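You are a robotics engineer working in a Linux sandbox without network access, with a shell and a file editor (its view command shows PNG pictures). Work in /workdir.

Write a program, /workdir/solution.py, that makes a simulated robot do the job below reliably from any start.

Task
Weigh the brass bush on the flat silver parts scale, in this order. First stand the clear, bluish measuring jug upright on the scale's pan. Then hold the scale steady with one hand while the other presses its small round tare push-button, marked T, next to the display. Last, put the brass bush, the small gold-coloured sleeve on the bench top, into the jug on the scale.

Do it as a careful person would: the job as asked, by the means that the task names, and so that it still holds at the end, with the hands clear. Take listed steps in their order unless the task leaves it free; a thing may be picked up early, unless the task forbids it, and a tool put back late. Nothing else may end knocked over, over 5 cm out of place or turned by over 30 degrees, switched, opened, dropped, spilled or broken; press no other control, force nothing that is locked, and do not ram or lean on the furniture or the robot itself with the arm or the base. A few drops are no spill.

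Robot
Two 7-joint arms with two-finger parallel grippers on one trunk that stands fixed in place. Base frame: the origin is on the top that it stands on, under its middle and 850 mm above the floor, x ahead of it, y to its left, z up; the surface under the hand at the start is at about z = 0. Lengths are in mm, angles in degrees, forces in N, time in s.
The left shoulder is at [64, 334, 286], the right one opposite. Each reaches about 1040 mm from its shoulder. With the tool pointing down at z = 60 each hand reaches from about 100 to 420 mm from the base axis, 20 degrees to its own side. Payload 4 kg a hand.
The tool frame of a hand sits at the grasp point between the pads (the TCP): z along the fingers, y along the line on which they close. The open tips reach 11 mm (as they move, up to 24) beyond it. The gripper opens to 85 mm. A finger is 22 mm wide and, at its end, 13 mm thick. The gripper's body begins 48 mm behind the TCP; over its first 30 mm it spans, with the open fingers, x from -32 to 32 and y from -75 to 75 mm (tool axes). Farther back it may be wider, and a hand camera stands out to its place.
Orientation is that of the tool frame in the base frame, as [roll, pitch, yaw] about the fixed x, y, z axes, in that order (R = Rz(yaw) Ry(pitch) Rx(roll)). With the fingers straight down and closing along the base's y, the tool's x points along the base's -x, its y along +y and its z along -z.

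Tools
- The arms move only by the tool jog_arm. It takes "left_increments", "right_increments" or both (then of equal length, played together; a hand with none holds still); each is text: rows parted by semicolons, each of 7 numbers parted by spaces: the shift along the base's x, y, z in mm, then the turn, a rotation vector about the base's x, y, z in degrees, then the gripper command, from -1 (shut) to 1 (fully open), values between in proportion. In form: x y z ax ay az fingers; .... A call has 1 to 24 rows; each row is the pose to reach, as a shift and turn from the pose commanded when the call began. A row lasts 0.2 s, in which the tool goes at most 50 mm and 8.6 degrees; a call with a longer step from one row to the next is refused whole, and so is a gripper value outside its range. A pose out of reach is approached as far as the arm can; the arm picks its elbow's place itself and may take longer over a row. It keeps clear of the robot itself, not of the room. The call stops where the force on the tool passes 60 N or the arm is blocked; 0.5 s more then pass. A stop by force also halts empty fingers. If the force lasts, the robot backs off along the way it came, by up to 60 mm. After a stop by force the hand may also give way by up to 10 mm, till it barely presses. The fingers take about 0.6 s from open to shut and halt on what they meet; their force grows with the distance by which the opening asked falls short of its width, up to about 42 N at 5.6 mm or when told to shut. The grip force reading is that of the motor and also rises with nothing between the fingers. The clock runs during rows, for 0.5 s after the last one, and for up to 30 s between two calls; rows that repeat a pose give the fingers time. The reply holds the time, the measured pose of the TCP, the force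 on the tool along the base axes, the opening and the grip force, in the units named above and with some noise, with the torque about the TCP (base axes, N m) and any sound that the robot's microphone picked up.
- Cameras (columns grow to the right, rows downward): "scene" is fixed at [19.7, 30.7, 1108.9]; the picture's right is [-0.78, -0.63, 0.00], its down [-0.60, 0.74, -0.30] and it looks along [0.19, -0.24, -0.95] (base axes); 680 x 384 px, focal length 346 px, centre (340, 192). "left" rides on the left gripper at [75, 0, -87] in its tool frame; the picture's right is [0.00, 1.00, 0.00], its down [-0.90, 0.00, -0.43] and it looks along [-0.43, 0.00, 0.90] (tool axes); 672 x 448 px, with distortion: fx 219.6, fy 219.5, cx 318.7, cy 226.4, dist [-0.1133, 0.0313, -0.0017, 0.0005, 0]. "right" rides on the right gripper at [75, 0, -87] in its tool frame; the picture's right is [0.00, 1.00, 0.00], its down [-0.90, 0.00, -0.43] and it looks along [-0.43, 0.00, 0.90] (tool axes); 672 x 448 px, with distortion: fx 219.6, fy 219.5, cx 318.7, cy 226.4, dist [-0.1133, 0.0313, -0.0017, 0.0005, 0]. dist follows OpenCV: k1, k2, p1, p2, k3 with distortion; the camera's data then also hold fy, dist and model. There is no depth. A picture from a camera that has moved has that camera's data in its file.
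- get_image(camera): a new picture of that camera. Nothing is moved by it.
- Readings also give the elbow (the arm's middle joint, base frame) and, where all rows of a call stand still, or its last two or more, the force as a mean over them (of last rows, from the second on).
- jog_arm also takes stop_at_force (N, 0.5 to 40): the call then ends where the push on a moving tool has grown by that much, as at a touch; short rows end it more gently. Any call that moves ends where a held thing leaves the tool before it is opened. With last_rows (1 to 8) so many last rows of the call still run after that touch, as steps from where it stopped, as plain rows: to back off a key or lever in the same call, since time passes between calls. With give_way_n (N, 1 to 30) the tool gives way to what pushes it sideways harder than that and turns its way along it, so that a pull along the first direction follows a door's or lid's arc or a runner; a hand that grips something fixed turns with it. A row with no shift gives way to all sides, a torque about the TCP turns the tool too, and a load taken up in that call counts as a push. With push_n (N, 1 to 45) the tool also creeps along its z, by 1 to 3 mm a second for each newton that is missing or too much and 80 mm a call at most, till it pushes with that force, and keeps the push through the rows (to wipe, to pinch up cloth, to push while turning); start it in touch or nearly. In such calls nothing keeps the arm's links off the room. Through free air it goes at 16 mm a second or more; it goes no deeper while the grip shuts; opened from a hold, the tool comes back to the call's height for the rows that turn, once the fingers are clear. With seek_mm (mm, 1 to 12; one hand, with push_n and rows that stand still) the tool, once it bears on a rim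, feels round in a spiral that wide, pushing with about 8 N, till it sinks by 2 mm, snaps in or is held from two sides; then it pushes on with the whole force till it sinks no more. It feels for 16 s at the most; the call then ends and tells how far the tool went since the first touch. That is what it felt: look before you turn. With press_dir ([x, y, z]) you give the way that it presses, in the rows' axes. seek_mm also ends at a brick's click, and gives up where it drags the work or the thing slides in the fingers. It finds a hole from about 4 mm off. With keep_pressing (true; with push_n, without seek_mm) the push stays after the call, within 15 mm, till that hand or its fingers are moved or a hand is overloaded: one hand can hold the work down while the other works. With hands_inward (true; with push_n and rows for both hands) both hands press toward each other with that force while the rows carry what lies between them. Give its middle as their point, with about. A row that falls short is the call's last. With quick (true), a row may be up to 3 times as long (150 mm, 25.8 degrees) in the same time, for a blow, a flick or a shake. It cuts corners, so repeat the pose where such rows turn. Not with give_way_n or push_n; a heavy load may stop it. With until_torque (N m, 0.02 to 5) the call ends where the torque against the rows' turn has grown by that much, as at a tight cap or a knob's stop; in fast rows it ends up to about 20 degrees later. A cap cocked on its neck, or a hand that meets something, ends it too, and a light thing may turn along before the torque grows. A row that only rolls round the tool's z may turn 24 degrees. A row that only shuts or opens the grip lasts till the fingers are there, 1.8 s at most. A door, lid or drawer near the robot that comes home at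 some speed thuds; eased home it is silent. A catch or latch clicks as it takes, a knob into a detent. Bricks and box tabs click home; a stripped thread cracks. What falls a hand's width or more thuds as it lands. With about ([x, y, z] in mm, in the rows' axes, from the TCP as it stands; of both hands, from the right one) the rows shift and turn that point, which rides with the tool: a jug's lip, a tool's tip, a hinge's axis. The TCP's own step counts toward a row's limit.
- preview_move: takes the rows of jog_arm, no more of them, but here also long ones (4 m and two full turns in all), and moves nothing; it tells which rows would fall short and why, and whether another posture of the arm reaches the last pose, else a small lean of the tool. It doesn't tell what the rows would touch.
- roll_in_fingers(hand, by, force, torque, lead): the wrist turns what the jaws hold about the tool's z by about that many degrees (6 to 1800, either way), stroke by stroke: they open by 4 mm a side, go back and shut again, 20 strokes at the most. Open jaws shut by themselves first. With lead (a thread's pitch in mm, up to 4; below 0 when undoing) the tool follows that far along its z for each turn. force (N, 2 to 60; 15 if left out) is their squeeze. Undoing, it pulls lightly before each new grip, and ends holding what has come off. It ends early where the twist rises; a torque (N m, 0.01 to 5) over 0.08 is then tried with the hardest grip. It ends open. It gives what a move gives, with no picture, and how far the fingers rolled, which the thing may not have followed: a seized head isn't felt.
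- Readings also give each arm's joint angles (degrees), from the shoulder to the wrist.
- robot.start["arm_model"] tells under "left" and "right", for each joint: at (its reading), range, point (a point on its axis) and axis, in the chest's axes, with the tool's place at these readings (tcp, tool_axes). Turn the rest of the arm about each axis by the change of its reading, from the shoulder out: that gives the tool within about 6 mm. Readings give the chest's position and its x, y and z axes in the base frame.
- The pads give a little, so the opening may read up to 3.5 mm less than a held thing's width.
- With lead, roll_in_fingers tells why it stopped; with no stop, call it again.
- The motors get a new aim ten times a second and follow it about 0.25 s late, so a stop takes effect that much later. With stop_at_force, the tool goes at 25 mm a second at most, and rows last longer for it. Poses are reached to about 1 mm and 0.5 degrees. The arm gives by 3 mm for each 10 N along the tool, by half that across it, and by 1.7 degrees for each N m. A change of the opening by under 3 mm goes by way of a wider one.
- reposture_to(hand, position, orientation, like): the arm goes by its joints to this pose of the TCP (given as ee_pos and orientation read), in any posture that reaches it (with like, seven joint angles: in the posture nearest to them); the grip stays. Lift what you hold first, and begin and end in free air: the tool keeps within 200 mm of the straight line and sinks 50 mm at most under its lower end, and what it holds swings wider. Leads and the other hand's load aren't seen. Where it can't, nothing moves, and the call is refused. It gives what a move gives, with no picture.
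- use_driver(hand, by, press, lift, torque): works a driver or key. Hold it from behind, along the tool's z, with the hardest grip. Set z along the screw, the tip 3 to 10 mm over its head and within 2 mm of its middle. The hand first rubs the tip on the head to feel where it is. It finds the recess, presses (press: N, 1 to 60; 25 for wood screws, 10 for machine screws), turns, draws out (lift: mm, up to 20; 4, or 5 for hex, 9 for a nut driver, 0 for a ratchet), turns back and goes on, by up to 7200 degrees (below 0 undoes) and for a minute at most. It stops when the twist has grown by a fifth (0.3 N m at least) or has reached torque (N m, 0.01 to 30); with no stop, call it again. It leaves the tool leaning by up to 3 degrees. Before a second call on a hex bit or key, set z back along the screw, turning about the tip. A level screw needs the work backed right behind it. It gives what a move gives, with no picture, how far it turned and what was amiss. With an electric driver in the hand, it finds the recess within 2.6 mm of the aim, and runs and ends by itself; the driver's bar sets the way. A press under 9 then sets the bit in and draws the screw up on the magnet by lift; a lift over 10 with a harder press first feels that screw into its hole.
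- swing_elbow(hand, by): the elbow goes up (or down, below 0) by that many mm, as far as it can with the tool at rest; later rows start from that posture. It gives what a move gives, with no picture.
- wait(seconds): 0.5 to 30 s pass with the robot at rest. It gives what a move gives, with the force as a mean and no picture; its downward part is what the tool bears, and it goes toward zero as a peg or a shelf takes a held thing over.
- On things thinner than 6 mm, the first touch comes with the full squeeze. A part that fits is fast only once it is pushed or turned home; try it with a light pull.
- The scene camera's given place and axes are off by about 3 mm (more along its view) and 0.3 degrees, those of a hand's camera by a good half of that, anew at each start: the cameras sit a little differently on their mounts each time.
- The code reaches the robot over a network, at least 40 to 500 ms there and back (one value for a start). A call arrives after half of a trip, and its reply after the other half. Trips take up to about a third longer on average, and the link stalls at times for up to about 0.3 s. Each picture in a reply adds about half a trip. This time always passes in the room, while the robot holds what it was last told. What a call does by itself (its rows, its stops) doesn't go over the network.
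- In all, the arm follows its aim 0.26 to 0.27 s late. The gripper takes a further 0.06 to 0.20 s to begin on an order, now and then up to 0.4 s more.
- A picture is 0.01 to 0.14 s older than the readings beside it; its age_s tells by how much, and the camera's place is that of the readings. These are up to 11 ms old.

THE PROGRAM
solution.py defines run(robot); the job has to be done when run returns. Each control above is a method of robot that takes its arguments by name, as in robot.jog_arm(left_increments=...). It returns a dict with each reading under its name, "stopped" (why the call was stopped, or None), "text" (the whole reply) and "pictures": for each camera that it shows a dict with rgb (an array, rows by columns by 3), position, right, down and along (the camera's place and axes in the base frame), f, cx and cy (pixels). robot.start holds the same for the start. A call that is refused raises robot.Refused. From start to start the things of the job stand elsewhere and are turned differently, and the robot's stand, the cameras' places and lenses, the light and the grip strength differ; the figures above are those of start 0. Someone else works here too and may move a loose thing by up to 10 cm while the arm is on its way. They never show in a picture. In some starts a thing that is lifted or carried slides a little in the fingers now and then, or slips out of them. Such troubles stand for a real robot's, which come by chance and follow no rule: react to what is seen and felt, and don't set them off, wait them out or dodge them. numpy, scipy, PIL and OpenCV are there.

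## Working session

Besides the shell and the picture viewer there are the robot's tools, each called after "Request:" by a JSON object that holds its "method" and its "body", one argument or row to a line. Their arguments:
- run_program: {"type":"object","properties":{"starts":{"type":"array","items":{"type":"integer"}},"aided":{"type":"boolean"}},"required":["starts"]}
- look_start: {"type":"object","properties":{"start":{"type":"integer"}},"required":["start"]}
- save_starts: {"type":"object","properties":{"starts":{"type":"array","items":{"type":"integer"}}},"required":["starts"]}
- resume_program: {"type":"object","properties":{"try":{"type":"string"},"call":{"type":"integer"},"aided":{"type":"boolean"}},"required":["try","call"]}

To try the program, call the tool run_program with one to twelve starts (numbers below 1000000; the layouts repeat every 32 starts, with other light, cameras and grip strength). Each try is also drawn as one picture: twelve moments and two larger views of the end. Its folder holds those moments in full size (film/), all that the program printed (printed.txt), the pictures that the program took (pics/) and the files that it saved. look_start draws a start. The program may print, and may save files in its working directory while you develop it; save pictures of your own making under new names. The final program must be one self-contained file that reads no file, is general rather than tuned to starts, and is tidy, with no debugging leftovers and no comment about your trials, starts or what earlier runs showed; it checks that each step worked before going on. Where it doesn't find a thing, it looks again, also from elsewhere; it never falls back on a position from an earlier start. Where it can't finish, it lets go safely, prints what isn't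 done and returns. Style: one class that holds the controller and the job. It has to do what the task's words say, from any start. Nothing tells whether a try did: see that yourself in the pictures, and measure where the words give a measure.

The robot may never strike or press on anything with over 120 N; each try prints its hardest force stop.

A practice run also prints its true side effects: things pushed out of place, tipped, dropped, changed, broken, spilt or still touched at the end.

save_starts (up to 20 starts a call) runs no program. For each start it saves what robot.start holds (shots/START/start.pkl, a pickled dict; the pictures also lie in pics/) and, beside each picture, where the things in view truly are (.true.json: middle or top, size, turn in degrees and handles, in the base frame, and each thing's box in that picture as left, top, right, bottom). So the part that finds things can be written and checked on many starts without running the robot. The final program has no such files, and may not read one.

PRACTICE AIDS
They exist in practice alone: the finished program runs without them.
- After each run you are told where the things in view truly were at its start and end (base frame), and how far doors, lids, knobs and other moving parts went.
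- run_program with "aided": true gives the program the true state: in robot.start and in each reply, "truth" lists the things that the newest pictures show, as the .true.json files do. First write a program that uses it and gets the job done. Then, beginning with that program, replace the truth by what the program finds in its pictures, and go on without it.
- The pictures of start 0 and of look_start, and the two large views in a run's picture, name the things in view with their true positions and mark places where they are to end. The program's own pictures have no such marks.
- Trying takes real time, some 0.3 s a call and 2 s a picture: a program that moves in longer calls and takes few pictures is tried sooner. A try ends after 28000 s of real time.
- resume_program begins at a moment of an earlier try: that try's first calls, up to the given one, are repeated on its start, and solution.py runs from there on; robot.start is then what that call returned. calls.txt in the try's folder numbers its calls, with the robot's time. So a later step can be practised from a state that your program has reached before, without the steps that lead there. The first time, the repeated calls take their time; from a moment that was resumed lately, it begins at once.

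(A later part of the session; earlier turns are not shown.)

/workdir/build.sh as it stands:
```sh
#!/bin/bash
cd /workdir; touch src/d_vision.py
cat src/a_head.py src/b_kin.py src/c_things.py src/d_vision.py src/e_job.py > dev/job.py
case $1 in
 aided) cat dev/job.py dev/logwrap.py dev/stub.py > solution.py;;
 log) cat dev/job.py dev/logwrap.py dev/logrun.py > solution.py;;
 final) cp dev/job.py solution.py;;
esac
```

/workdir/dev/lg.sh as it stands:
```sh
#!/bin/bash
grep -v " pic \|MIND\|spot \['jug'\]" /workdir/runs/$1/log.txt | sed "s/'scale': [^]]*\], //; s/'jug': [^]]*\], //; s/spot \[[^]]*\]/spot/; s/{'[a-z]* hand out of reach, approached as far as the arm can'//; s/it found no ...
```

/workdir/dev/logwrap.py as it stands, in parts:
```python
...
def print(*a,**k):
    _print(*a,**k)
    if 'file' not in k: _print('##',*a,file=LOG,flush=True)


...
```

Request:
{"method": "run_program", "body": {
  "starts": [4096,4097,4098,4099,4100,4101,4102,4103,4104,4105,4106],
  "aided": false
}}

```text
start 4096: the program ran to its end; ended at 320 s after 163 calls; force stops 0; side effects: none; picture: runs/058_start4096/film.png
truly, at the start (base frame, mm): measuring jug middle [323.0, -461.0, 73.0], turned -11.0 degrees; parts scale pan top [213.0, -67.0, 18.0], turned -101.0 degrees; parts scale middle [195.0, -63.0, 9.0], turned -101.0 degrees; parts scale tare button middle [100.0, -100.0, 19.0], slid to -0.0 (shut 0.0, open 2.0); brass bush middle [131.0, 180.0, 16.0], turned 55.0 degrees; jug top [309.0, -458.0, 4.0], turned -11.0 degrees; spray degreaser trigger middle [657.0, -36.0, 225.0], turned to -0.0 degrees (shut 0.0, open 20.0); lid middle [670.0, -620.0, 210.0], turned -90.0 degrees; washer middle [510.0, -468.0, 1.0], turned -90.0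 degrees; washer middle [521.0, -434.0, 1.0], turned -90.0 degrees; rubber stamp middle [530.0, -50.0, 39.0], turned -90.0 degrees; washer middle [510.0, -400.0, 1.0], turned -90.0 degrees; sponge middle [535.0, -630.0, 16.0]; water bottle middle [670.0, -620.0, 107.0], turned -90.0 degrees; spray degreaser middle [670.0, -70.0, 135.0], turned -70.0 degrees; steel parts dish middle [460.0, -270.0, 21.0], turned -90.0 degrees
truly, at the end (base frame, mm): measuring jug middle [227.0, -80.0, 91.0], turned -38.0 degrees; parts scale pan top [213.0, -67.0, 18.0], turned -101.0 degrees; parts scale middle [195.0, -63.0, 9.0], turned -101.0 degrees; parts scale tare button middle [100.0, -100.0, 19.0], slid to -0.0 (shut 0.0, open 2.0); brass bush middle [203.0, -62.0, 40.0], turned 98.0 degrees; jug top [216.0, -71.0, 22.0], turned -38.0 degrees; orange blank middle [330.0, 410.0, 69.0], turned 30.0 degrees; orange blank middle [330.0, 670.0, 69.0], turned 70.0 degrees; green plug gauge middle [520.0, 390.0, 64.0], turned -90.0 degrees; lid middle [670.0, -620.0, 210.0], turned -90.0 degrees; washer middle [510.0, -468.0, 1.0], turned -90.0 degrees; washer middle [510.0, -400.0, 1.0], turned -90.0 degrees; washer middle [521.0, -434.0, 1.0], turned -90.0 degrees; red plug gauge middle [540.0, 290.0, 64.0], turned -90.0 degrees; steel parts dish middle [460.0, -270.0, 21.0], turned -90.0 degrees
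truly, parts that move: parts scale tare button slides from 0 (shut) to 2 (open) mm: -0 at the start, -0 to 1.6 on the way, -0 at the end; spray degreaser trigger turns from 0 (shut) to 20 (open) degrees: -0 at the start, -0 to -0 on the way, -0 at the end
Setback: the bush slipped out of the right hand.
Setback: the bush slipped out of the right hand.
Setback: the bush sits badly between the fingers.
Setback: the bush sits badly between the fingers.
Done.

start 4097: the program ran to its end; ended at 221 s after 99 calls; force stops 0; side effects: none; picture: runs/058_start4097/film.png
truly, at the start (base frame, mm): measuring jug middle [254.0, -61.0, 73.0], turned 111.0 degrees; parts scale pan top [220.0, -611.0, 18.0], turned 103.0 degrees; parts scale middle [237.0, -607.0, 9.0], turned 103.0 degrees; parts scale tare button middle [309.0, -534.0, 19.0], slid to -0.0 (shut 0.0, open 2.0); brass bush middle [51.0, -711.0, 16.0], turned 96.0 degrees; jug top [259.0, -75.0, 4.0], turned 111.0 degrees
truly, at the end (base frame, mm): measuring jug middle [211.0, -600.0, 91.0], turned 134.0 degrees; parts scale pan top [220.0, -611.0, 18.0], turned 103.0 degrees; parts scale middle [237.0, -607.0, 9.0], turned 103.0 degrees; parts scale tare button middle [309.0, -534.0, 19.0], slid to -0.0 (shut 0.0, open 2.0); brass bush middle [223.0, -613.0, 38.0], turned 94.0 degrees; jug top [221.0, -610.0, 22.0], turned 134.0 degrees
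truly, parts that move: parts scale tare button slides from 0 (shut) to 2 (open) mm: -0 at the start, -0 to 2 on the way, -0 at the end; right bench drawer slides from 0 (shut) to 380 (open) mm: 0 at the start, 0 to 0 on the way, 0 at the end; left bench drawer slides from 0 (shut) to 380 (open) mm: 0 at the start, 0 to 0 on the way, 0 at the end
Setback: the jug is not where it was seen before.
Done.

start 4098: the program ran to its end; ended at 184 s after 101 calls; force stops 1, the hardest at 60 N; side effects: none; picture: runs/058_start4098/film.png
truly, at the start (base frame, mm): measuring jug middle [203.0, -180.0, 73.0], turned 150.0 degrees; parts scale pan top [263.0, -551.0, 18.0], turned 133.0 degrees; parts scale middle [276.0, -539.0, 9.0], turned 133.0 degrees; parts scale tare button middle [301.0, -440.0, 19.0], slid to -0.0 (shut 0.0, open 2.0); brass bush middle [45.0, -637.0, 16.0], turned -132.0 degrees; jug top [216.0, -187.0, 4.0], turned 150.0 degrees
truly, at the end (base frame, mm): measuring jug middle [256.0, -540.0, 91.0], turned 166.0 degrees; parts scale pan top [263.0, -551.0, 18.0], turned 133.0 degrees; parts scale middle [276.0, -539.0, 9.0], turned 133.0 degrees; parts scale tare button middle [301.0, -440.0, 19.0], slid to -0.0 (shut 0.0, open 2.0); brass bush middle [273.0, -547.0, 38.0], turned -167.0 degrees; jug top [270.0, -544.0, 22.0], turned 166.0 degrees
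truly, parts that move: parts scale tare button slides from 0 (shut) to 2 (open) mm: -0 at the start, -0 to 1.4 on the way, -0 at the end; right bench drawer slides from 0 (shut) to 380 (open) mm: 0 at the start, 0 to 0 on the way, 0 at the end; left bench drawer slides from 0 (shut) to 380 (open) mm: 0 at the start, 0 to 0 on the way, 0 at the end; spray degreaser trigger turns from 0 (shut) to 20 (open) degrees: -0 at the start, -0 to -0 on the way, -0 at the end
Setback: the jug is not where it was seen before.
Done.

start 4099: the program ran to its end; ended at 255 s after 114 calls; force stops 0; side effects: none; picture: runs/058_start4099/film.png
truly, at the start (base frame, mm): measuring jug middle [132.0, 94.0, 73.0], turned -92.0 degrees; parts scale pan top [171.0, -119.0, 18.0], turned 93.0 degrees; parts scale middle [189.0, -118.0, 9.0], turned 93.0 degrees; parts scale tare button middle [272.0, -59.0, 19.0], slid to -0.0 (shut 0.0, open 2.0); brass bush middle [243.0, -268.0, 16.0], turned -43.0 degrees; jug top [133.0, 109.0, 4.0], turned -92.0 degrees
truly, at the end (base frame, mm): measuring jug middle [154.0, -130.0, 91.0], turned -147.0 degrees; parts scale pan top [171.0, -119.0, 18.0], turned 93.0 degrees; parts scale middle [189.0, -118.0, 9.0], turned 93.0 degrees; parts scale tare button middle [272.0, -59.0, 19.0], slid to -0.0 (shut 0.0, open 2.0); brass bush middle [166.0, -119.0, 38.0], turned 2.0 degrees; jug top [166.0, -121.0, 22.0], turned -147.0 degrees
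truly, parts that move: parts scale tare button slides from 0 (shut) to 2 (open) mm: -0 at the start, -0 to 1.7 on the way, -0 at the end; right bench drawer slides from 0 (shut) to 380 (open) mm: 0 at the start, 0 to 0 on the way, 0 at the end; left bench drawer slides from 0 (shut) to 380 (open) mm: 0 at the start, 0 to 0 on the way, 0 at the end
Setback: the jug is not where it was seen before.
Setback: the bush slipped out of the left hand.
Done.

start 4100: the program ran to its end; ended at 205 s after 97 calls; force stops 0; side effects: none; picture: runs/058_start4100/film.png
truly, at the start (base frame, mm): measuring jug middle [271.0, 232.0, 73.0], turned 27.0 degrees; parts scale pan top [188.0, -105.0, 18.0], turned 124.0 degrees; parts scale middle [203.0, -95.0, 9.0], turned 124.0 degrees; parts scale tare button middle [243.0, -1.0, 19.0], slid to -0.0 (shut 0.0, open 2.0); brass bush middle [177.0, -293.0, 16.0], turned 134.0 degrees; jug top [258.0, 225.0, 4.0], turned 27.0 degrees
truly, at the end (base frame, mm): measuring jug middle [195.0, -112.0, 91.0], turned -55.0 degrees; parts scale pan top [188.0, -105.0, 18.0], turned 124.0 degrees; parts scale middle [203.0, -95.0, 9.0], turned 124.0 degrees; parts scale tare button middle [243.0, -1.0, 19.0], slid to -0.0 (shut 0.0, open 2.0); brass bush middle [188.0, -96.0, 38.0], turned -169.0 degrees; jug top [186.0, -100.0, 22.0], turned -55.0 degrees
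truly, parts that move: parts scale tare button slides from 0 (shut) to 2 (open) mm: -0 at the start, -0 to 1.7 on the way, -0 at the end; right bench drawer slides from 0 (shut) to 380 (open) mm: 0 at the start, 0 to 0 on the way, 0 at the end
Setback: the jug is not where it was seen before.
Done.

start 4101: the program ran to its end; ended at 195 s after 87 calls; force stops 0; side effects: none; picture: runs/058_start4101/film.png
truly, at the start (base frame, mm): measuring jug middle [177.0, -61.0, 73.0], turned 26.0 degrees; parts scale pan top [267.0, 135.0, 18.0], turned -90.0 degrees; parts scale middle [249.0, 135.0, 9.0], turned -90.0 degrees; parts scale tare button middle [163.0, 80.0, 19.0], slid to -0.0 (shut 0.0, open 2.0); brass bush middle [404.0, 177.0, 16.0], turned -88.0 degrees; jug top [164.0, -67.0, 4.0], turned 26.0 degrees; spray degreaser trigger middle [657.0, 114.0, 225.0], turned to -0.0 degrees (shut 0.0, open 20.0); steel parts dish middle [460.0, -120.0, 21.0], turned -90.0 degrees; orange blank middle [330.0, 560.0, 69.0], turned 30.0 degrees; red plug gauge middle [540.0, 440.0, 64.0], turned -90.0 degrees; rubber stamp middle [530.0, 100.0, 39.0], turned -90.0 degrees; inspection card middle [430.0, 300.0, 1.0], turned -90.0 degrees; green plug gauge middle [520.0, 540.0, 64.0], turned -90.0 degrees; spray degreaser middle [670.0, 80.0, 135.0], turned -70.0 degrees
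truly, at the end (base frame, mm): measuring jug middle [282.0, 135.0, 91.0], turned 2.0 degrees; parts scale pan top [267.0, 135.0, 18.0], turned -90.0 degrees; parts scale middle [249.0, 135.0, 9.0], turned -90.0 degrees; parts scale tare button middle [163.0, 80.0, 19.0], slid to -0.0 (shut 0.0, open 2.0); brass bush middle [263.0, 140.0, 38.0], turned -24.0 degrees; jug top [267.0, 134.0, 22.0], turned 2.0 degrees; orange blank middle [330.0, 560.0, 69.0], turned 30.0 degrees; lid middle [670.0, -470.0, 210.0], turned -90.0 degrees; microfibre cloth middle [342.0, -542.0, 3.0]; green plug gauge middle [520.0, 540.0, 64.0], turned -90.0 degrees; red plug gauge middle [540.0, 440.0, 64.0], turned -90.0 degrees; sponge middle [535.0, -480.0, 16.0]; inspection card middle [430.0, 300.0, 1.0], turned -90.0 degrees; aluminium slug middle [550.0, -600.0, 30.0], turned -90.0 degrees; water bottle middle [670.0, -470.0, 107.0], turned -90.0 degrees
truly, parts that move: parts scale tare button slides from 0 (shut) to 2 (open) mm: -0 at the start, -0 to 1.6 on the way, -0 at the end; spray degreaser trigger turns from 0 (shut) to 20 (open) degrees: -0 at the start, -0 to -0 on the way, -0 at the end
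Done.

start 4102: the program ran to its end; ended at 162 s after 90 calls; force stops 0; side effects: none; picture: runs/058_start4102/film.png
truly, at the start (base frame, mm): measuring jug middle [179.0, 86.0, 73.0], turned -132.0 degrees; parts scale pan top [262.0, 347.0, 18.0], turned -83.0 degrees; parts scale middle [244.0, 345.0, 9.0], turned -83.0 degrees; parts scale tare button middle [165.0, 280.0, 19.0], slid to -0.0 (shut 0.0, open 2.0); brass bush middle [75.0, 593.0, 16.0], turned -1.0 degrees; jug top [189.0, 97.0, 4.0], turned -132.0 degrees; spray degreaser trigger middle [658.0, 364.0, 225.0], turned to -0.0 degrees (shut 0.0, open 20.0); inspection card middle [430.0, 550.0, 1.0], turned -90.0 degrees; lid middle [670.0, -220.0, 210.0], turned -90.0 degrees; twenty millimetre gauge block middle [540.0, 509.0, 5.0], turned -87.0 degrees; rubber stamp middle [530.0, 350.0, 39.0], turned -90.0 degrees; ten millimetre gauge block middle [540.0, 461.0, 5.0], turned -83.0 degrees; thirty millimetre gauge block middle [540.0, 557.0, 5.0], turned -91.0 degrees
truly, at the end (base frame, mm): measuring jug middle [269.0, 361.0, 91.0], turned 66.0 degrees; parts scale pan top [262.0, 347.0, 18.0], turned -83.0 degrees; parts scale middle [244.0, 345.0, 9.0], turned -83.0 degrees; parts scale tare button middle [165.0, 280.0, 19.0], slid to -0.0 (shut 0.0, open 2.0); brass bush middle [253.0, 354.0, 38.0], turned -79.0 degrees; jug top [263.0, 348.0, 22.0], turned 66.0 degrees; spray degreaser trigger middle [658.0, 364.0, 225.0], turned to -0.0 degrees (shut 0.0, open 20.0); inspection card middle [430.0, 550.0, 1.0], turned -90.0 degrees; rubber stamp middle [530.0, 350.0, 39.0], turned -90.0 degrees; microfibre cloth middle [342.0, -292.0, 3.0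]; aluminium slug middle [550.0, -350.0, 30.0], turned -90.0 degrees; ten millimetre gauge block middle [540.0, 461.0, 5.0], turned -83.0 degrees; twenty millimetre gauge block middle [540.0, 509.0, 5.0], turned -87.0 degrees; aluminium slug middle [586.0, -405.0, 30.0], turned -90.0 degrees; lid middle [670.0, -220.0, 210.0], turned -90.0 degrees; thirty millimetre gauge block middle [540.0, 557.0, 5.0], turned -91.0 degrees
truly, parts that move: parts scale tare button slides from 0 (shut) to 2 (open) mm: -0 at the start, -0 to 1.6 on the way, -0 at the end; spray degreaser trigger turns from 0 (shut) to 20 (open) degrees: -0 at the start, -0 to -0 on the way, -0 at the end
Done.

start 4103: the program ran to its end; ended at 162 s after 87 calls; force stops 0; side effects: none; picture: runs/058_start4103/film.png
truly, at the start (base frame, mm): measuring jug middle [257.0, -280.0, 73.0], turned -37.0 degrees; parts scale pan top [216.0, -69.0, 18.0], turned -95.0 degrees; parts scale middle [198.0, -68.0, 9.0], turned -95.0 degrees; parts scale tare button middle [108.0, -116.0, 19.0], slid to -0.0 (shut 0.0, open 2.0); brass bush middle [84.0, 159.0, 16.0], turned -102.0 degrees; jug top [245.0, -271.0, 4.0], turned -37.0 degrees; spray degreaser trigger middle [657.0, 14.0, 225.0], turned to -0.0 degrees (shut 0.0, open 20.0); lid middle [670.0, -570.0, 210.0], turned -90.0 degrees
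truly, at the end (base frame, mm): measuring jug middle [231.0, -71.0, 91.0], turned -1.0 degrees; parts scale pan top [216.0, -69.0, 18.0], turned -95.0 degrees; parts scale middle [198.0, -68.0, 9.0], turned -95.0 degrees; parts scale tare button middle [108.0, -116.0, 19.0], slid to -0.0 (shut 0.0, open 2.0); brass bush middle [214.0, -68.0, 38.0], turned 153.0 degrees; jug top [217.0, -71.0, 22.0], turned -1.0 degrees; orange blank middle [330.0, 460.0, 69.0], turned 30.0 degrees; lid middle [670.0, -570.0, 210.0], turned -90.0 degrees; green plug gauge middle [520.0, 440.0, 64.0], turned -90.0 degrees; orange blank middle [330.0, 720.0, 69.0], turned 70.0 degrees; red plug gauge middle [540.0, 340.0, 64.0], turned -90.0 degrees; washer middle [510.0, -418.0, 1.0], turned -90.0 degrees; microfibre cloth middle [342.0, -642.0, 3.0]; washer middle [521.0, -384.0, 1.0], turned -90.0 degrees; sponge middle [535.0, -580.0, 16.0]; washer middle [510.0, -350.0, 1.0], turned -90.0 degrees
truly, parts that move: parts scale tare button slides from 0 (shut) to 2 (open) mm: -0 at the start, -0 to 1.5 on the way, -0 at the end; spray degreaser trigger turns from 0 (shut) to 20 (open) degrees: -0 at the start, -0 to -0 on the way, -0 at the end; right bench drawer slides from 0 (shut) to 380 (open) mm: 0 at the start, 0 to 0 on the way, 0 at the end; left bench drawer slides from 0 (shut) to 380 (open) mm: 0 at the start, 0 to 0 on the way, 0 at the end
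Done.

start 4104: the program ran to its end; ended at 274 s after 109 calls; force stops 0; side effects: none; picture: runs/058_start4104/film.png
truly, at the start (base frame, mm): measuring jug middle [195.0, -590.0, 73.0], turned 35.0 degrees; parts scale pan top [137.0, -155.0, 18.0], turned -92.0 degrees; parts scale middle [119.0, -154.0, 9.0], turned -92.0 degrees; parts scale tare button middle [31.0, -206.0, 19.0], slid to -0.0 (shut 0.0, open 2.0); brass bush middle [291.0, -29.0, 16.0], turned 78.0 degrees; jug top [183.0, -598.0, 4.0], turned 35.0 degrees; spray degreaser trigger middle [607.0, -186.0, 225.0], turned to -0.0 degrees (shut 0.0, open 20.0); inspection card middle [380.0, 0.0, 1.0], turned -90.0 degrees; rubber stamp middle [480.0, -200.0, 39.0], turned -90.0 degrees; ten millimetre gauge block middle [490.0, -89.0, 5.0], turned -83.0 degrees; twenty millimetre gauge block middle [490.0, -41.0, 5.0], turned -87.0 degrees; thirty millimetre gauge block middle [490.0, 7.0, 5.0], turned -91.0 degrees; spray degreaser middle [620.0, -220.0, 135.0], turned -70.0 degrees; fifty millimetre gauge block middle [490.0, 55.0, 5.0], turned -95.0 degrees; red plug gauge middle [490.0, 140.0, 64.0], turned -90.0 degrees
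truly, at the end (base frame, mm): measuring jug middle [147.0, -144.0, 91.0], turned 61.0 degrees; parts scale pan top [137.0, -155.0, 18.0], turned -92.0 degrees; parts scale middle [119.0, -154.0, 9.0], turned -92.0 degrees; parts scale tare button middle [31.0, -206.0, 19.0], slid to -0.0 (shut 0.0, open 2.0); brass bush middle [140.0, -161.0, 38.0], turned 53.0 degrees; jug top [140.0, -156.0, 22.0], turned 61.0 degrees; orange blank middle [280.0, 520.0, 69.0], turned 70.0 degrees; orange blank middle [472.0, 532.0, 73.0], turned -10.0 degrees; orange blank middle [280.0, 260.0, 69.0], turned 30.0 degrees; steel parts dish middle [410.0, -420.0, 21.0], turned -90.0 degrees; spray degreaser trigger middle [607.0, -186.0, 225.0], turned to -0.0 degrees (shut 0.0, open 20.0); orange blank middle [600.0, 535.0, 73.0], turned -90.0 degrees; orange blank middle [605.0, 405.0, 73.0], turned -50.0 degrees; washer middle [460.0, -550.0, 1.0], turned -90.0 degrees; washer middle [471.0, -584.0, 1.0], turned -90.0 degrees; grey parts tray middle [540.0, 470.0, 18.0], turned -89.0 degrees
truly, parts that move: parts scale tare button slides from 0 (shut) to 2 (open) mm: -0 at the start, -0 to 1.8 on the way, -0 at the end; spray degreaser trigger turns from 0 (shut) to 20 (open) degrees: -0 at the start, -0 to -0 on the way, -0 at the end
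Done.

start 4105: the program ran to its end; ended at 202 s after 111 calls; force stops 0; side effects: none; picture: runs/058_start4105/film.png
truly, at the start (base frame, mm): measuring jug middle [234.0, -311.0, 73.0], turned 8.0 degrees; parts scale pan top [221.0, -91.0, 18.0], turned -107.0 degrees; parts scale middle [204.0, -86.0, 9.0], turned -107.0 degrees; parts scale tare button middle [106.0, -113.0, 19.0], slid to -0.0 (shut 0.0, open 2.0); brass bush middle [134.0, 267.0, 16.0], turned -122.0 degrees; jug top [220.0, -313.0, 4.0], turned 8.0 degrees; spray degreaser trigger middle [657.0, -136.0, 225.0], turned to -0.0 degrees (shut 0.0, open 20.0); steel parts dish middle [460.0, -370.0, 21.0], turned -90.0 degrees; washer middle [510.0, -500.0, 1.0], turned -90.0 degrees; washer middle [510.0, -568.0, 1.0], turned -90.0 degrees; washer middle [521.0, -534.0, 1.0], turned -90.0 degrees; lid middle [670.0, -720.0, 210.0], turned -90.0 degrees; sponge middle [535.0, -730.0, 16.0]
truly, at the end (base frame, mm): measuring jug middle [237.0, -85.0, 91.0], turned 11.0 degrees; parts scale pan top [221.0, -91.0, 18.0], turned -107.0 degrees; parts scale middle [204.0, -86.0, 9.0], turned -107.0 degrees; parts scale tare button middle [106.0, -113.0, 19.0], slid to -0.0 (shut 0.0, open 2.0); brass bush middle [220.0, -89.0, 38.0], turned -179.0 degrees; jug top [223.0, -88.0, 22.0], turned 11.0 degrees; orange blank middle [330.0, 570.0, 69.0], turned 70.0 degrees; orange blank middle [330.0, 310.0, 69.0], turned 30.0 degrees; orange blank middle [522.0, 582.0, 73.0], turned -10.0 degrees; steel parts dish middle [460.0, -370.0, 21.0], turned -90.0 degrees; washer middle [510.0, -500.0, 1.0], turned -90.0 degrees; green plug gauge middle [520.0, 290.0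, 64.0], turned -90.0 degrees; washer middle [521.0, -534.0, 1.0], turned -90.0 degrees; washer middle [510.0, -568.0, 1.0], turned -90.0 degrees; orange blank middle [655.0, 455.0, 73.0], turned -50.0 degrees
truly, parts that move: parts scale tare button slides from 0 (shut) to 2 (open) mm: -0 at the start, -0 to 1.6 on the way, -0 at the end; spray degreaser trigger turns from 0 (shut) to 20 (open) degrees: -0 at the start, -0 to -0 on the way, -0 at the end; left bench drawer slides from 0 (shut) to 380 (open) mm: 0 at the start, 0 to 0 on the way, 0 at the end
Setback: the bush slipped out of the right hand.
Done.

start 4106: the program ran to its end; ended at 201 s after 102 calls; force stops 0; side effects: none; picture: runs/058_start4106/film.png
truly, at the start (base frame, mm): measuring jug middle [244.0, -67.0, 73.0], turned -134.0 degrees; parts scale pan top [267.0, 135.0, 18.0], turned -90.0 degrees; parts scale middle [249.0, 135.0, 9.0], turned -90.0 degrees; parts scale tare button middle [163.0, 80.0, 19.0], slid to -0.0 (shut 0.0, open 2.0); brass bush middle [102.0, 239.0, 16.0], turned -175.0 degrees; jug top [254.0, -56.0, 4.0], turned -134.0 degrees; spray degreaser trigger middle [657.0, 114.0, 225.0], turned to -0.0 degrees (shut 0.0, open 20.0); orange blank middle [330.0, 560.0, 69.0], turned 30.0 degrees; green plug gauge middle [520.0, 540.0, 64.0], turned -90.0 degrees; red plug gauge middle [540.0, 440.0, 64.0], turned -90.0 degrees; steel parts dish middle [460.0, -120.0, 21.0], turned -90.0 degrees; spray degreaser middle [670.0, 80.0, 135.0], turned -70.0 degrees; rubber stamp middle [530.0, 100.0, 39.0], turned -90.0 degrees; nut middle [615.0, -92.0, 18.0], turned -121.0 degrees; wing nut middle [634.0, -68.0, 24.0], turned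 -157.0 degrees; washer middle [622.0, -123.0, 15.0], turned 128.0 degrees
truly, at the end (base frame, mm): measuring jug middle [277.0, 118.0, 91.0], turned -56.0 degrees; parts scale pan top [267.0, 135.0, 18.0], turned -90.0 degrees; parts scale middle [249.0, 135.0, 9.0], turned -90.0 degrees; parts scale tare button middle [163.0, 80.0, 19.0], slid to -0.0 (shut 0.0, open 2.0); brass bush middle [260.0, 127.0, 38.0], turned 138.0 degrees; jug top [269.0, 130.0, 22.0], turned -56.0 degrees; orange blank middle [330.0, 560.0, 69.0], turned 30.0 degrees; lid middle [670.0, -470.0, 210.0], turned -90.0 degrees; microfibre cloth middle [342.0, -542.0, 3.0]; green plug gauge middle [520.0, 540.0, 64.0], turned -90.0 degrees; red plug gauge middle [540.0, 440.0, 64.0], turned -90.0 degrees; sponge middle [535.0, -480.0, 16.0]; inspection card middle [430.0, 300.0, 1.0], turned -90.0 degrees; aluminium slug middle [550.0, -600.0, 30.0], turned -90.0 degrees; water bottle middle [670.0, -470.0, 107.0], turned -90.0 degrees
truly, parts that move: parts scale tare button slides from 0 (shut) to 2 (open) mm: -0 at the start, -0 to 1.6 on the way, -0 at the end; spray degreaser trigger turns from 0 (shut) to 20 (open) degrees: -0 at the start, -0 to -0 on the way, -0 at the end
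Setback: the jug is not where it was seen before.
Done.
```

```bash
cd /workdir && ls runs/058_start4098 runs/058_start4098/film; cut -c1-210 runs/058_start4098/calls.txt | grep -v get_image | head -80
```

```text
runs/058_start4098:
calls.txt
film
film.png
pics
printed.txt
solution.py

runs/058_start4098/film:
00_0s.png
01_14s.png
02_20s.png
03_40s.png
04_64s.png
05_76s.png
06_97s.png
07_110s.png
08_125s.png
09_149s.png
10_167s.png
11_184s.png
4 5.9 s jog_arm
5 8.5 s reposture_to
6 10.9 s reposture_to
7 14.1 s reposture_to
8 16.0 s reposture_to
10 18.4 s jog_arm
12 20.3 s jog_arm
16 26.6 s reposture_to
17 28.3 s reposture_to
19 30.8 s jog_arm
21 35.1 s jog_arm
23 37.4 s jog_arm
24 38.6 s jog_arm
25 40.4 s wait
26 46.8 s jog_arm
27 47.9 s wait
28 49.3 s reposture_to
29 55.5 s jog_arm
30 56.6 s wait
31 57.8 s reposture_to
32 64.2 s jog_arm
33 65.3 s wait
34 66.4 s reposture_to
36 68.4 s jog_arm
37 71.0 s jog_arm
39 73.5 s jog_arm
40 75.5 s jog_arm
44 83.1 s jog_arm
45 84.3 s jog_arm
46 88.0 s reposture_to
47 90.7 s reposture_to
48 92.8 s reposture_to
50 95.2 s reposture_to
51 97.0 s reposture_to
52 99.3 s reposture_to
54 102.3 s reposture_to
56 104.7 s jog_arm
57 107.4 s jog_arm
58 109.6 s jog_arm
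60 112.0 s jog_arm
61 115.8 s jog_arm
62 117.6 s jog_arm
63 120.2 s wait
64 122.0 s jog_arm
65 123.0 s jog_arm
66 124.2 s jog_arm
71 129.9 s jog_arm
72 132.5 s reposture_to
73 135.5 s reposture_to
74 138.2 s reposture_to
75 140.2 s reposture_to
76 142.5 s reposture_to
77 144.8 s reposture_to
79 148.5 s reposture_to
81 150.6 s jog_arm
83 153.2 s jog_arm
85 154.9 s jog_arm
86 155.7 s jog_arm
87 156.9 s jog_arm
88 159.5 s reposture_to
89 161.9 s reposture_to
90 165.1 s reposture_to
92 166.5 s jog_arm
93 171.3 s jog_arm
94 172.2 s jog_arm
95 173.4 s jog_arm
96 175.6 s jog_arm
100 181.7 s reposture_to
101 184.2 s reposture_to
```

View /workdir/runs/058_start4098/film.png

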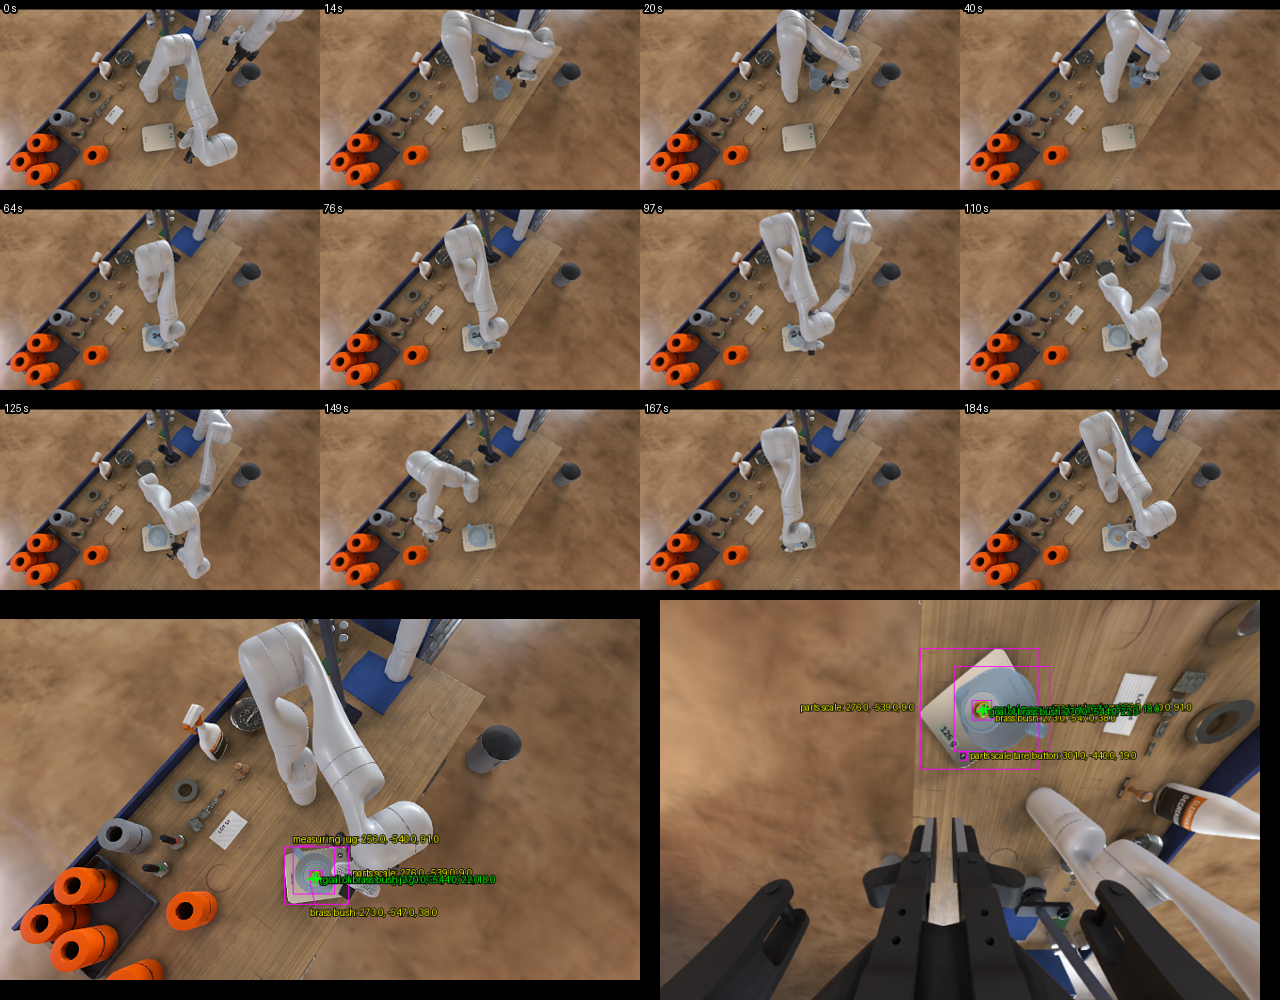

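```bash
cd /workdir && ./build.sh log
```

```text
(no output)
```

Request:
{"method": "run_program", "body": {
  "starts": [4098],
  "aided": true
}}

```text
start 4098: the program ran to its end; ended at 172 s after 93 calls; force stops 0; side effects: none; picture: runs/059_start4098/film.png
truly, at the start (base frame, mm): measuring jug middle [203.0, -180.0, 73.0], turned 150.0 degrees; parts scale pan top [263.0, -551.0, 18.0], turned 133.0 degrees; parts scale middle [276.0, -539.0, 9.0], turned 133.0 degrees; parts scale tare button middle [301.0, -440.0, 19.0], slid to -0.0 (shut 0.0, open 2.0); brass bush middle [45.0, -637.0, 16.0], turned -132.0 degrees; jug top [216.0, -187.0, 4.0], turned 150.0 degrees
truly, at the end (base frame, mm): measuring jug middle [248.0, -547.0, 91.0], turned 165.0 degrees; parts scale pan top [263.0, -551.0, 18.0], turned 133.0 degrees; parts scale middle [276.0, -539.0, 9.0], turned 133.0 degrees; parts scale tare button middle [301.0, -440.0, 19.0], slid to -0.0 (shut 0.0, open 2.0); brass bush middle [266.0, -553.0, 38.0], turned -7.0 degrees; jug top [262.0, -551.0, 22.0], turned 165.0 degrees
truly, parts that move: parts scale tare button slides from 0 (shut) to 2 (open) mm: -0 at the start, -0 to 1.5 on the way, -0 at the end; right bench drawer slides from 0 (shut) to 380 (open) mm: 0 at the start, 0 to 0 on the way, 0 at the end; left bench drawer slides from 0 (shut) to 380 (open) mm: 0 at the start, 0 to 0 on the way, 0 at the end; spray degreaser trigger turns from 0 (shut) to 20 (open) degrees: -0 at the start, -0 to -0 on the way, -0 at the end
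Done.
```

```bash
cd /workdir && dev/lg.sh 059_start4098 | cut -c1-200 | grep -v "spot" | head -100
```

```text
4 t6 jog r [441 -491 358] q [11 16 47 82 -12 86 -144] F [0 0 0] w 48.3  
5 t9 rep l [462 234 434] q [13 14 -1 67 0 99 128] dq=1 F [0 0 0] w 85.0  
6 t11 rep l [345 462 397] q [-13 0 12 90 0 90 127] dq=11 F [-1 0 0] w 85.0  
7 t14 rep r [268 -161 317] q [44 -2 5 107 0 80 -98] dq=5 F [0 -1 0] w 48.3  
8 t16 rep r [268 -161 206] q [42 6 5 122 -1 57 -97] dq=4 F [0 0 0] w 48.3  
10 t19 jog r [266 -160 185] q [38 8 -1 124 0 53 -98] F [-1 0 0] w 48.3  
12 t23 jog r [265 -160 112] q [38 17 -1 131 0 36 -99] F [-1 1 -1] w 48.3  
14 t26 jog r [266 -160 112] q [37 17 -1 131 -1 36 -98] F [1 0 0] w 4.1  
15 t27 jog r [265 -161 152] q [37 11 -1 128 -1 45 -98] F [0 0 -2] w 4.1  
      truth measuring jug [204.0, -181.0, 112.0] 151.0 0
16 wait [0.1, -0.1, 0.0] [-0.3, -0.0, -1.4] 
17 t34 jog r [277 -278 151] q [20 6 6 135 1 43 -70] F [1 -1 -1] w 4.1  
      truth measuring jug [218.0, -303.0, 111.0] 155.0 0
18 wait [0.0, -0.3, -0.0] [0.1, 0.0, -1.5] 
19 t36 rep r [277 -278 151] q [15 6 1 135 2 43 -71] dq=1 F [-1 0 -1] w 4.1  
20 t42 jog r [290 -395 151] q [-2 7 11 134 3 42 -41] F [0 -1 -2] w 4.1  
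      truth measuring jug [233.0, -425.0, 111.0] 160.0 0
21 wait [0.0, -0.3, 0.0] [-0.2, 0.0, -1.3] 
22 t44 rep r [290 -395 151] q [-8 7 5 134 4 42 -42] dq=4 F [0 0 -1] w 4.1  
23 t50 jog r [302 -514 150] q [-27 14 6 125 4 42 -16] F [0 0 -2] w 4.1  
      truth measuring jug [248.0, -548.0, 110.0] 165.0 1
24 wait [-0.0, 0.1, 0.3] [-0.1, 0.1, -1.4] 
25 t52 rep r [303 -513 150] q [-31 14 2 125 6 42 -18] dq=1 F [0 0 -2] w 4.1  
27 t54 jog r [303 -513 150] q [-32 14 2 125 5 43 -18] F [1 0 -1] w 4.1  
      truth measuring jug [249.0, -547.0, 110.0] 164.0 0
28 t56 jog r [303 -513 130] q [-31 16 2 126 6 38 -18] F [0 0 -1] w 4.1 touch 
      truth measuring jug [249.0, -547.0, 91.0] 164.0 0
30 t59 jog r [303 -513 130] q [-31 16 2 126 6 38 -18] F [0 0 0] w 34.0  
31 t61 jog r [302 -514 224] q [-31 6 2 117 4 58 -16] F [0 0 0] w 34.0  
35 t68 jog l [346 462 396] q [-13 0 12 90 0 90 127] F [0 0 0] w 0.0  
36 t70 jog r [302 -514 223] q [-31 6 2 117 4 58 -16] F [0 0 1] w 0.2  
37 t73 rep l [540 106 369] q [31 18 2 76 7 70 143] dq=2 F [0 0 0] w 0.0  
38 t76 rep l [236 -373 327] q [76 36 -6 62 15 50 159] dq=4 F [0 0 0] w 0.0  
40 t79 rep l [300 -437 79] q [74 60 -3 61 17 26 158] dq=5 F [-1 0 1] w 0.0  
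41 t80 rep r [302 -514 329] q [-30 0 3 102 4 78 -14] dq=0 F [0 -1 -1] w 0.2  
42 t84 rep r [377 -527 329] q [-26 18 -1 83 8 92 31] dq=0 F [0 0 0] w 0.2  
44 t87 rep r [377 -527 76] q [-25 36 0 106 10 51 25] dq=0 F [1 0 0] w 0.2  
46 t90 jog r [379 -526 58] q [-25 38 0 107 10 48 25] F [0 -1 0] w 0.2  
47 t92 jog r [380 -525 44] q [-25 40 0 108 10 45 24] F [0 0 1] w 0.2 touch 
48 t95 jog r [380 -525 44] q [-25 40 0 108 10 45 24] F [-2 1 10] w 0.2  
50 t97 jog l [300 -437 54] q [74 62 -2 62 18 23 157] F [-1 -1 0] w 0.0  
51 t101 jog l [300 -439 45] q [74 63 -2 62 18 23 157] F [0 -1 3] w 0.0 touch {'heard': 'click'}
52 t103 jog l [299 -438 54] q [74 62 -3 62 18 24 157] F [-1 1 -1] w 0.0  
53 wait [0.1, -0.0, -0.0] [-2.2, 0.8, 9.7] 
54 t107 jog r [379 -525 45] q [-25 40 0 108 10 45 24] F [-1 1 0] w 0.2  
55 t108 jog l [299 -439 79] q [73 60 -4 61 19 26 157] F [0 0 0] w 0.0  
56 t110 jog r [379 -526 76] q [-25 36 0 107 10 50 24] F [0 0 1] w 0.2  
   display True
61 t116 jog r [379 -526 77] q [-25 36 0 107 10 50 24] F [1 0 0] w 62.0  
62 t118 rep l [299 -354 327] q [65 36 -14 63 18 49 164] dq=3 F [0 0 0] w 0.0  
63 t121 rep l [551 133 367] q [20 18 -7 77 9 70 157] dq=0 F [0 0 -1] w 0.0  
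64 t124 rep l [345 462 397] q [-18 0 8 90 0 90 150] dq=7 F [0 1 0] w 0.0  
65 t127 rep r [378 -526 324] q [-25 18 0 84 8 91 31] dq=0 F [0 0 0] w 62.0  
66 t129 rep r [217 -633 319] q [-58 9 1 94 4 82 40] dq=1 F [1 0 0] w 62.0  
67 t131 rep r [44 -639 311] q [-81 1 12 105 0 74 48] dq=12 F [1 0 0] w 62.0  
69 t135 rep r [45 -639 91] q [-92 22 2 129 -1 29 49] dq=1 F [0 -1 0] w 62.0  
71 t137 jog r [47 -638 70] q [-92 25 2 131 -2 24 49] F [0 1 1] w 62.0  
73 t140 jog r [45 -638 30] q [-92 32 1 132 -2 16 50] F [0 -1 0] w 62.0  
75 t142 jog r [46 -639 30] q [-93 32 1 132 -2 16 50] F [0 0 1] w 29.7  
76 t142 jog r [45 -639 40] q [-93 30 1 132 -2 18 50] F [0 1 -1] w 29.7  
      truth brass bush [44.0, -638.0, 26.0] -132.0 0
77 t144 jog r [46 -639 75] q [-92 24 1 130 -2 26 50] F [-1 0 -1] w 29.7  
      truth brass bush [44.0, -638.0, 61.0] -132.0 0
78 t146 rep r [59 -634 75] q [-91 24 -1 131 0 25 52] dq=1 F [1 0 -1] w 29.7  
      truth brass bush [58.0, -633.0, 61.0] -124.0 0
79 t149 rep r [124 -608 221] q [-79 4 -1 120 0 56 75] dq=2 F [0 0 -1] w 29.7  
      truth brass bush [122.0, -608.0, 207.0] -90.0 0
80 t150 rep r [155 -596 221] q [-75 3 -5 121 0 56 84] dq=5 F [1 1 -1] w 29.7  
      truth brass bush [153.0, -596.0, 207.0] -73.0 0
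81 t152 rep r [264 -553 221] q [-48 6 -1 118 0 56 120] dq=0 F [0 0 -1] w 29.7  
      truth brass bush [264.0, -554.0, 207.0] -15.0 0
83 t154 jog r [264 -551 213] q [-48 6 -1 119 0 55 122] F [1 1 -1] w 29.7  
      truth brass bush [263.0, -553.0, 199.0] -12.0 0
84 t159 jog r [266 -551 109] q [-48 18 -1 129 1 32 122] F [1 0 -2] w 29.7  
      truth brass bush [265.0, -553.0, 95.0] -12.0 0
85 t160 jog r [266 -551 109] q [-48 19 -1 129 1 32 122] F [0 0 0] w 34.0  
      truth brass bush [266.0, -553.0, 38.0] -7.0 0
86 t161 jog r [266 -551 109] q [-48 19 -1 129 1 32 122] F [0 -1 0] w 10.1  
87 t164 jog r [266 -551 222] q [-48 5 -1 118 0 56 122] F [0 0 0] w 10.1  
91 t171 rep r [266 -551 329] q [-48 -1 0 103 0 77 122] dq=0 F [0 0 -1] w 10.1  
92 t172 rep r [346 -462 397] q [-36 0 -11 90 0 90 122] dq=10 F [-1 0 0] w 10.1  
## Done.
```

```bash
cd /workdir && ls runs/058_start4098/pics | grep png | tr '\n' ' '; python3 - <<'E'
import cv2,glob,numpy as np
F=sorted(glob.glob('runs/058_start4098/pics/*right.png'))
T=[]
for f in F[1:13]:
    t=cv2.resize(cv2.imread(f),(420,280),interpolation=cv2.INTER_AREA); cv2.putText(t,f.split('/')[-1],(4,16),0,0.55,(255,255,255),2); T.append(t)
while len(T)%3: T.append(0*T[0])
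cv2.imwrite('dev/a.png',np.vstack([np.hstack(T[i:i+3]) for i in range(0,len(T),3)]))
E
```

```text
000_left.png 000_right.png 000_scene.png 001_scene.png 002_left.png 003_right.png 011_right.png 013_right.png 016_scene.png 017_left.png 018_right.png 022_right.png 024_right.png 027_right.png 044_right.png 048_right.png 051_scene.png 052_left.png 053_right.png 061_left.png 066_right.png 069_right.png 074_left.png 084_left.png 085_scene.png 086_left.png 087_right.png 097_right.png 100_right.png 102_right.png 104_right.png 112_right.png 120_scene.png 121_left.png 122_right.png 
```

View /workdir/dev/a.png

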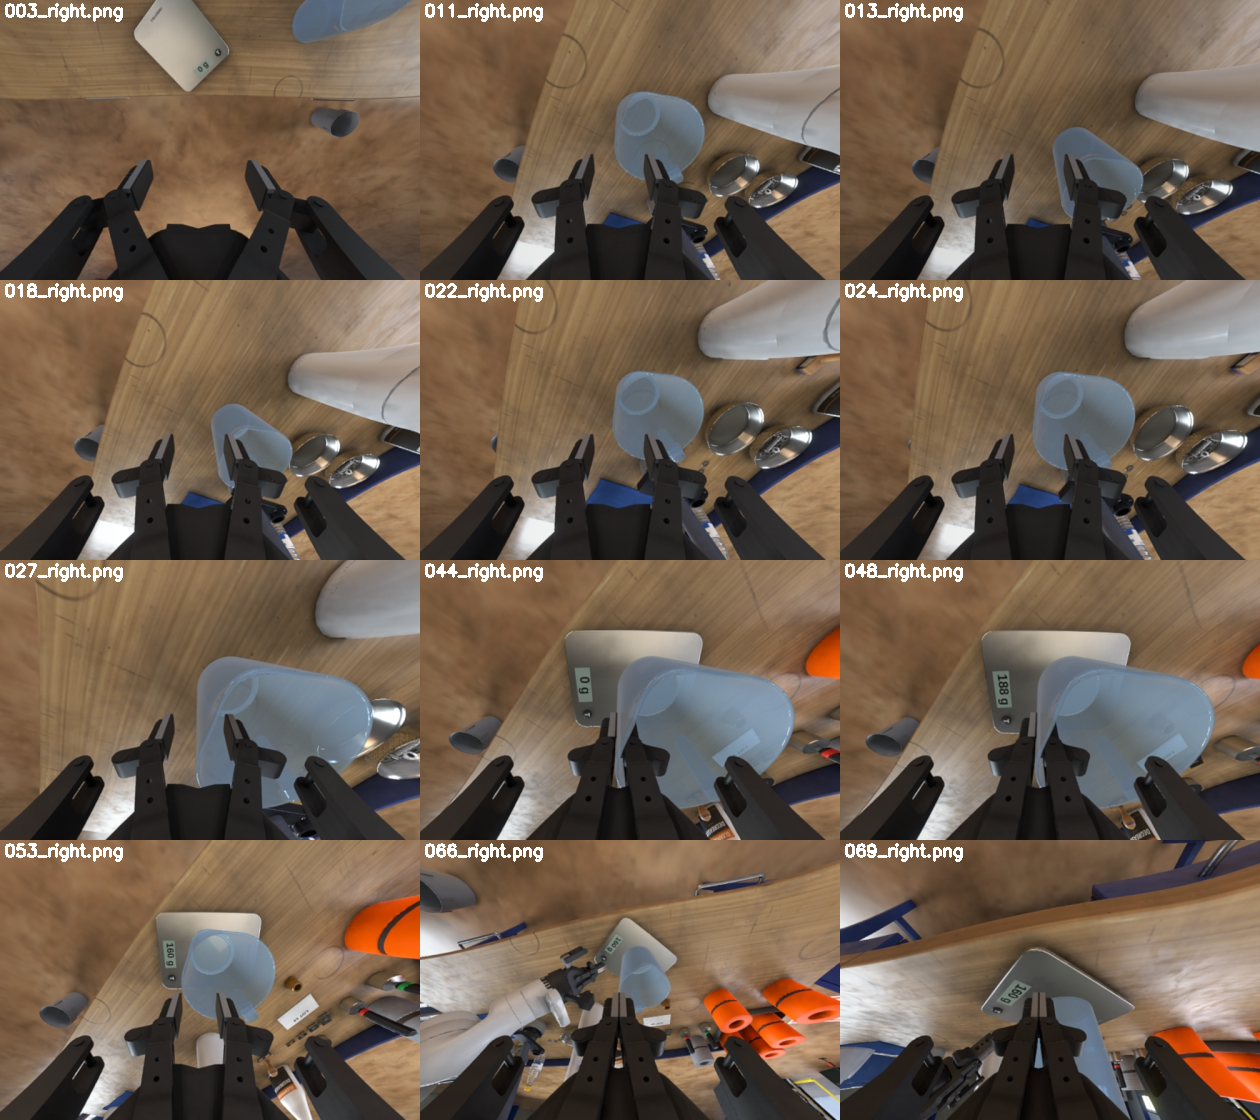

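```bash
cd /workdir && cat > solution.py <<'E'
def run(robot):
    s = robot.start
    print(s["t"], s["stopped"], s["left_contact_force"], s["right_contact_force"], s["right_ee_pos"], s.get("heard"))
E
```

```text
(no output)
```

Request:
{"method": "resume_program", "body": {
  "try": "058_start4098",
  "call": 66,
  "aided": true
}}

```text
start 4098: the program ran to its end; ended at 122 s after 0 calls; force stops 0; side effects: none; picture: runs/060_start4098/film.png
truly, at the start (base frame, mm): measuring jug middle [203.0, -180.0, 73.0], turned 150.0 degrees; parts scale pan top [263.0, -551.0, 18.0], turned 133.0 degrees; parts scale middle [276.0, -539.0, 9.0], turned 133.0 degrees; parts scale tare button middle [301.0, -440.0, 19.0], slid to -0.0 (shut 0.0, open 2.0); brass bush middle [45.0, -637.0, 16.0], turned -132.0 degrees; jug top [216.0, -187.0, 4.0], turned 150.0 degrees
truly, at the end (base frame, mm): measuring jug middle [248.0, -548.0, 91.0], turned 167.0 degrees; parts scale pan top [263.0, -551.0, 18.0], turned 133.0 degrees; parts scale middle [276.0, -539.0, 9.0], turned 133.0 degrees; parts scale tare button middle [301.0, -440.0, 19.0], slid to -0.0 (shut 0.0, open 2.0); brass bush middle [45.0, -637.0, 16.0], turned -132.0 degrees; jug top [263.0, -552.0, 22.0], turned 167.0 degrees; left bench drawer middle [235.0, -870.0, -124.0], slid to 0.0 (shut 0.0, open 380.0); inspection card middle [-80.0, -600.0, 1.0], turned 90.0 degrees
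truly, parts that move: parts scale tare button slides from 0 (shut) to 2 (open) mm: -0 at the start, -0 to 1.4 on the way, -0 at the end; right bench drawer slides from 0 (shut) to 380 (open) mm: 0 at the start, 0 to 0 on the way, 0 at the end; left bench drawer slides from 0 (shut) to 380 (open) mm: 0 at the start, 0 to 0 on the way, 0 at the end
121.5 None [-0.2, 0.9, 0.3] [-1.3, 0.6, -0.4] [384.6, -525.4, 77.6] None
```

Request:
{"method": "resume_program", "body": {
  "try": "058_start4098",
  "call": 93,
  "aided": true
}}

```text
start 4098: the program ran to its end; ended at 168 s after 0 calls; force stops 0; side effects: jug is still touched; bush is still touched; picture: runs/061_start4098/film.png
truly, at the start (base frame, mm): measuring jug middle [203.0, -180.0, 73.0], turned 150.0 degrees; parts scale pan top [263.0, -551.0, 18.0], turned 133.0 degrees; parts scale middle [276.0, -539.0, 9.0], turned 133.0 degrees; parts scale tare button middle [301.0, -440.0, 19.0], slid to -0.0 (shut 0.0, open 2.0); brass bush middle [45.0, -637.0, 16.0], turned -132.0 degrees; jug top [216.0, -187.0, 4.0], turned 150.0 degrees
truly, at the end (base frame, mm): measuring jug middle [253.0, -550.0, 91.0], turned 171.0 degrees; parts scale pan top [263.0, -551.0, 18.0], turned 133.0 degrees; parts scale middle [276.0, -539.0, 9.0], turned 133.0 degrees; brass bush middle [275.0, -543.0, 94.0], turned -162.0 degrees; jug top [267.0, -553.0, 22.0], turned 171.0 degrees; inspection card middle [-80.0, -600.0, 1.0], turned 90.0 degrees; left bench drawer middle [235.0, -870.0, -124.0], slid to 0.0 (shut 0.0, open 380.0); orange blank middle [20.0, -860.0, 69.0], turned -150.0 degrees
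truly, parts that move: parts scale tare button slides from 0 (shut) to 2 (open) mm: -0 at the start, -0 to -0 on the way, -0 at the end; left bench drawer slides from 0 (shut) to 380 (open) mm: 0 at the start, 0 to 0 on the way, 0 at the end; spray degreaser trigger turns from 0 (shut) to 20 (open) degrees: -0 at the start, -0 to -0 on the way, -0 at the end
168.2 None [-0.2, 0.9, 0.3] [-1.6, 0.3, -1.6] [274.5, -544.4, 109.7] None
```

```bash
cd /workdir && python3 - <<'E'
import cv2,glob,numpy as np,json
T=[]
for n in ('087_right','097_right','100_right','102_right','104_right','112_right','122_right'):
    f=f'runs/058_start4098/pics/{n}.png'
    t=cv2.resize(cv2.imread(f),(504,336),interpolation=cv2.INTER_AREA); cv2.putText(t,n,(4,16),0,0.55,(255,255,255),2); T.append(t)
    print(n,json.load(open(f[:-3]+'json'))['position'])
for n in ('10_167s','11_184s'): T.append(cv2.resize(cv2.imread(f'runs/058_start4098/film/{n}.png'),(504,336)))
cv2.imwrite('dev/a.png',np.vstack([np.hstack(T[i:i+3]) for i in range(0,len(T),3)]))
E
```

```text
087_right [486.9, -545.0, 127.4]
097_right [65.2, -709.2, 398.7]
100_right [66.1, -708.7, 179.0]
102_right [64.4, -709.8, 156.8]
104_right [64.0, -710.5, 119.1]
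112_right [257.0, -615.6, 309.7]
122_right [255.2, -615.5, 310.3]
```

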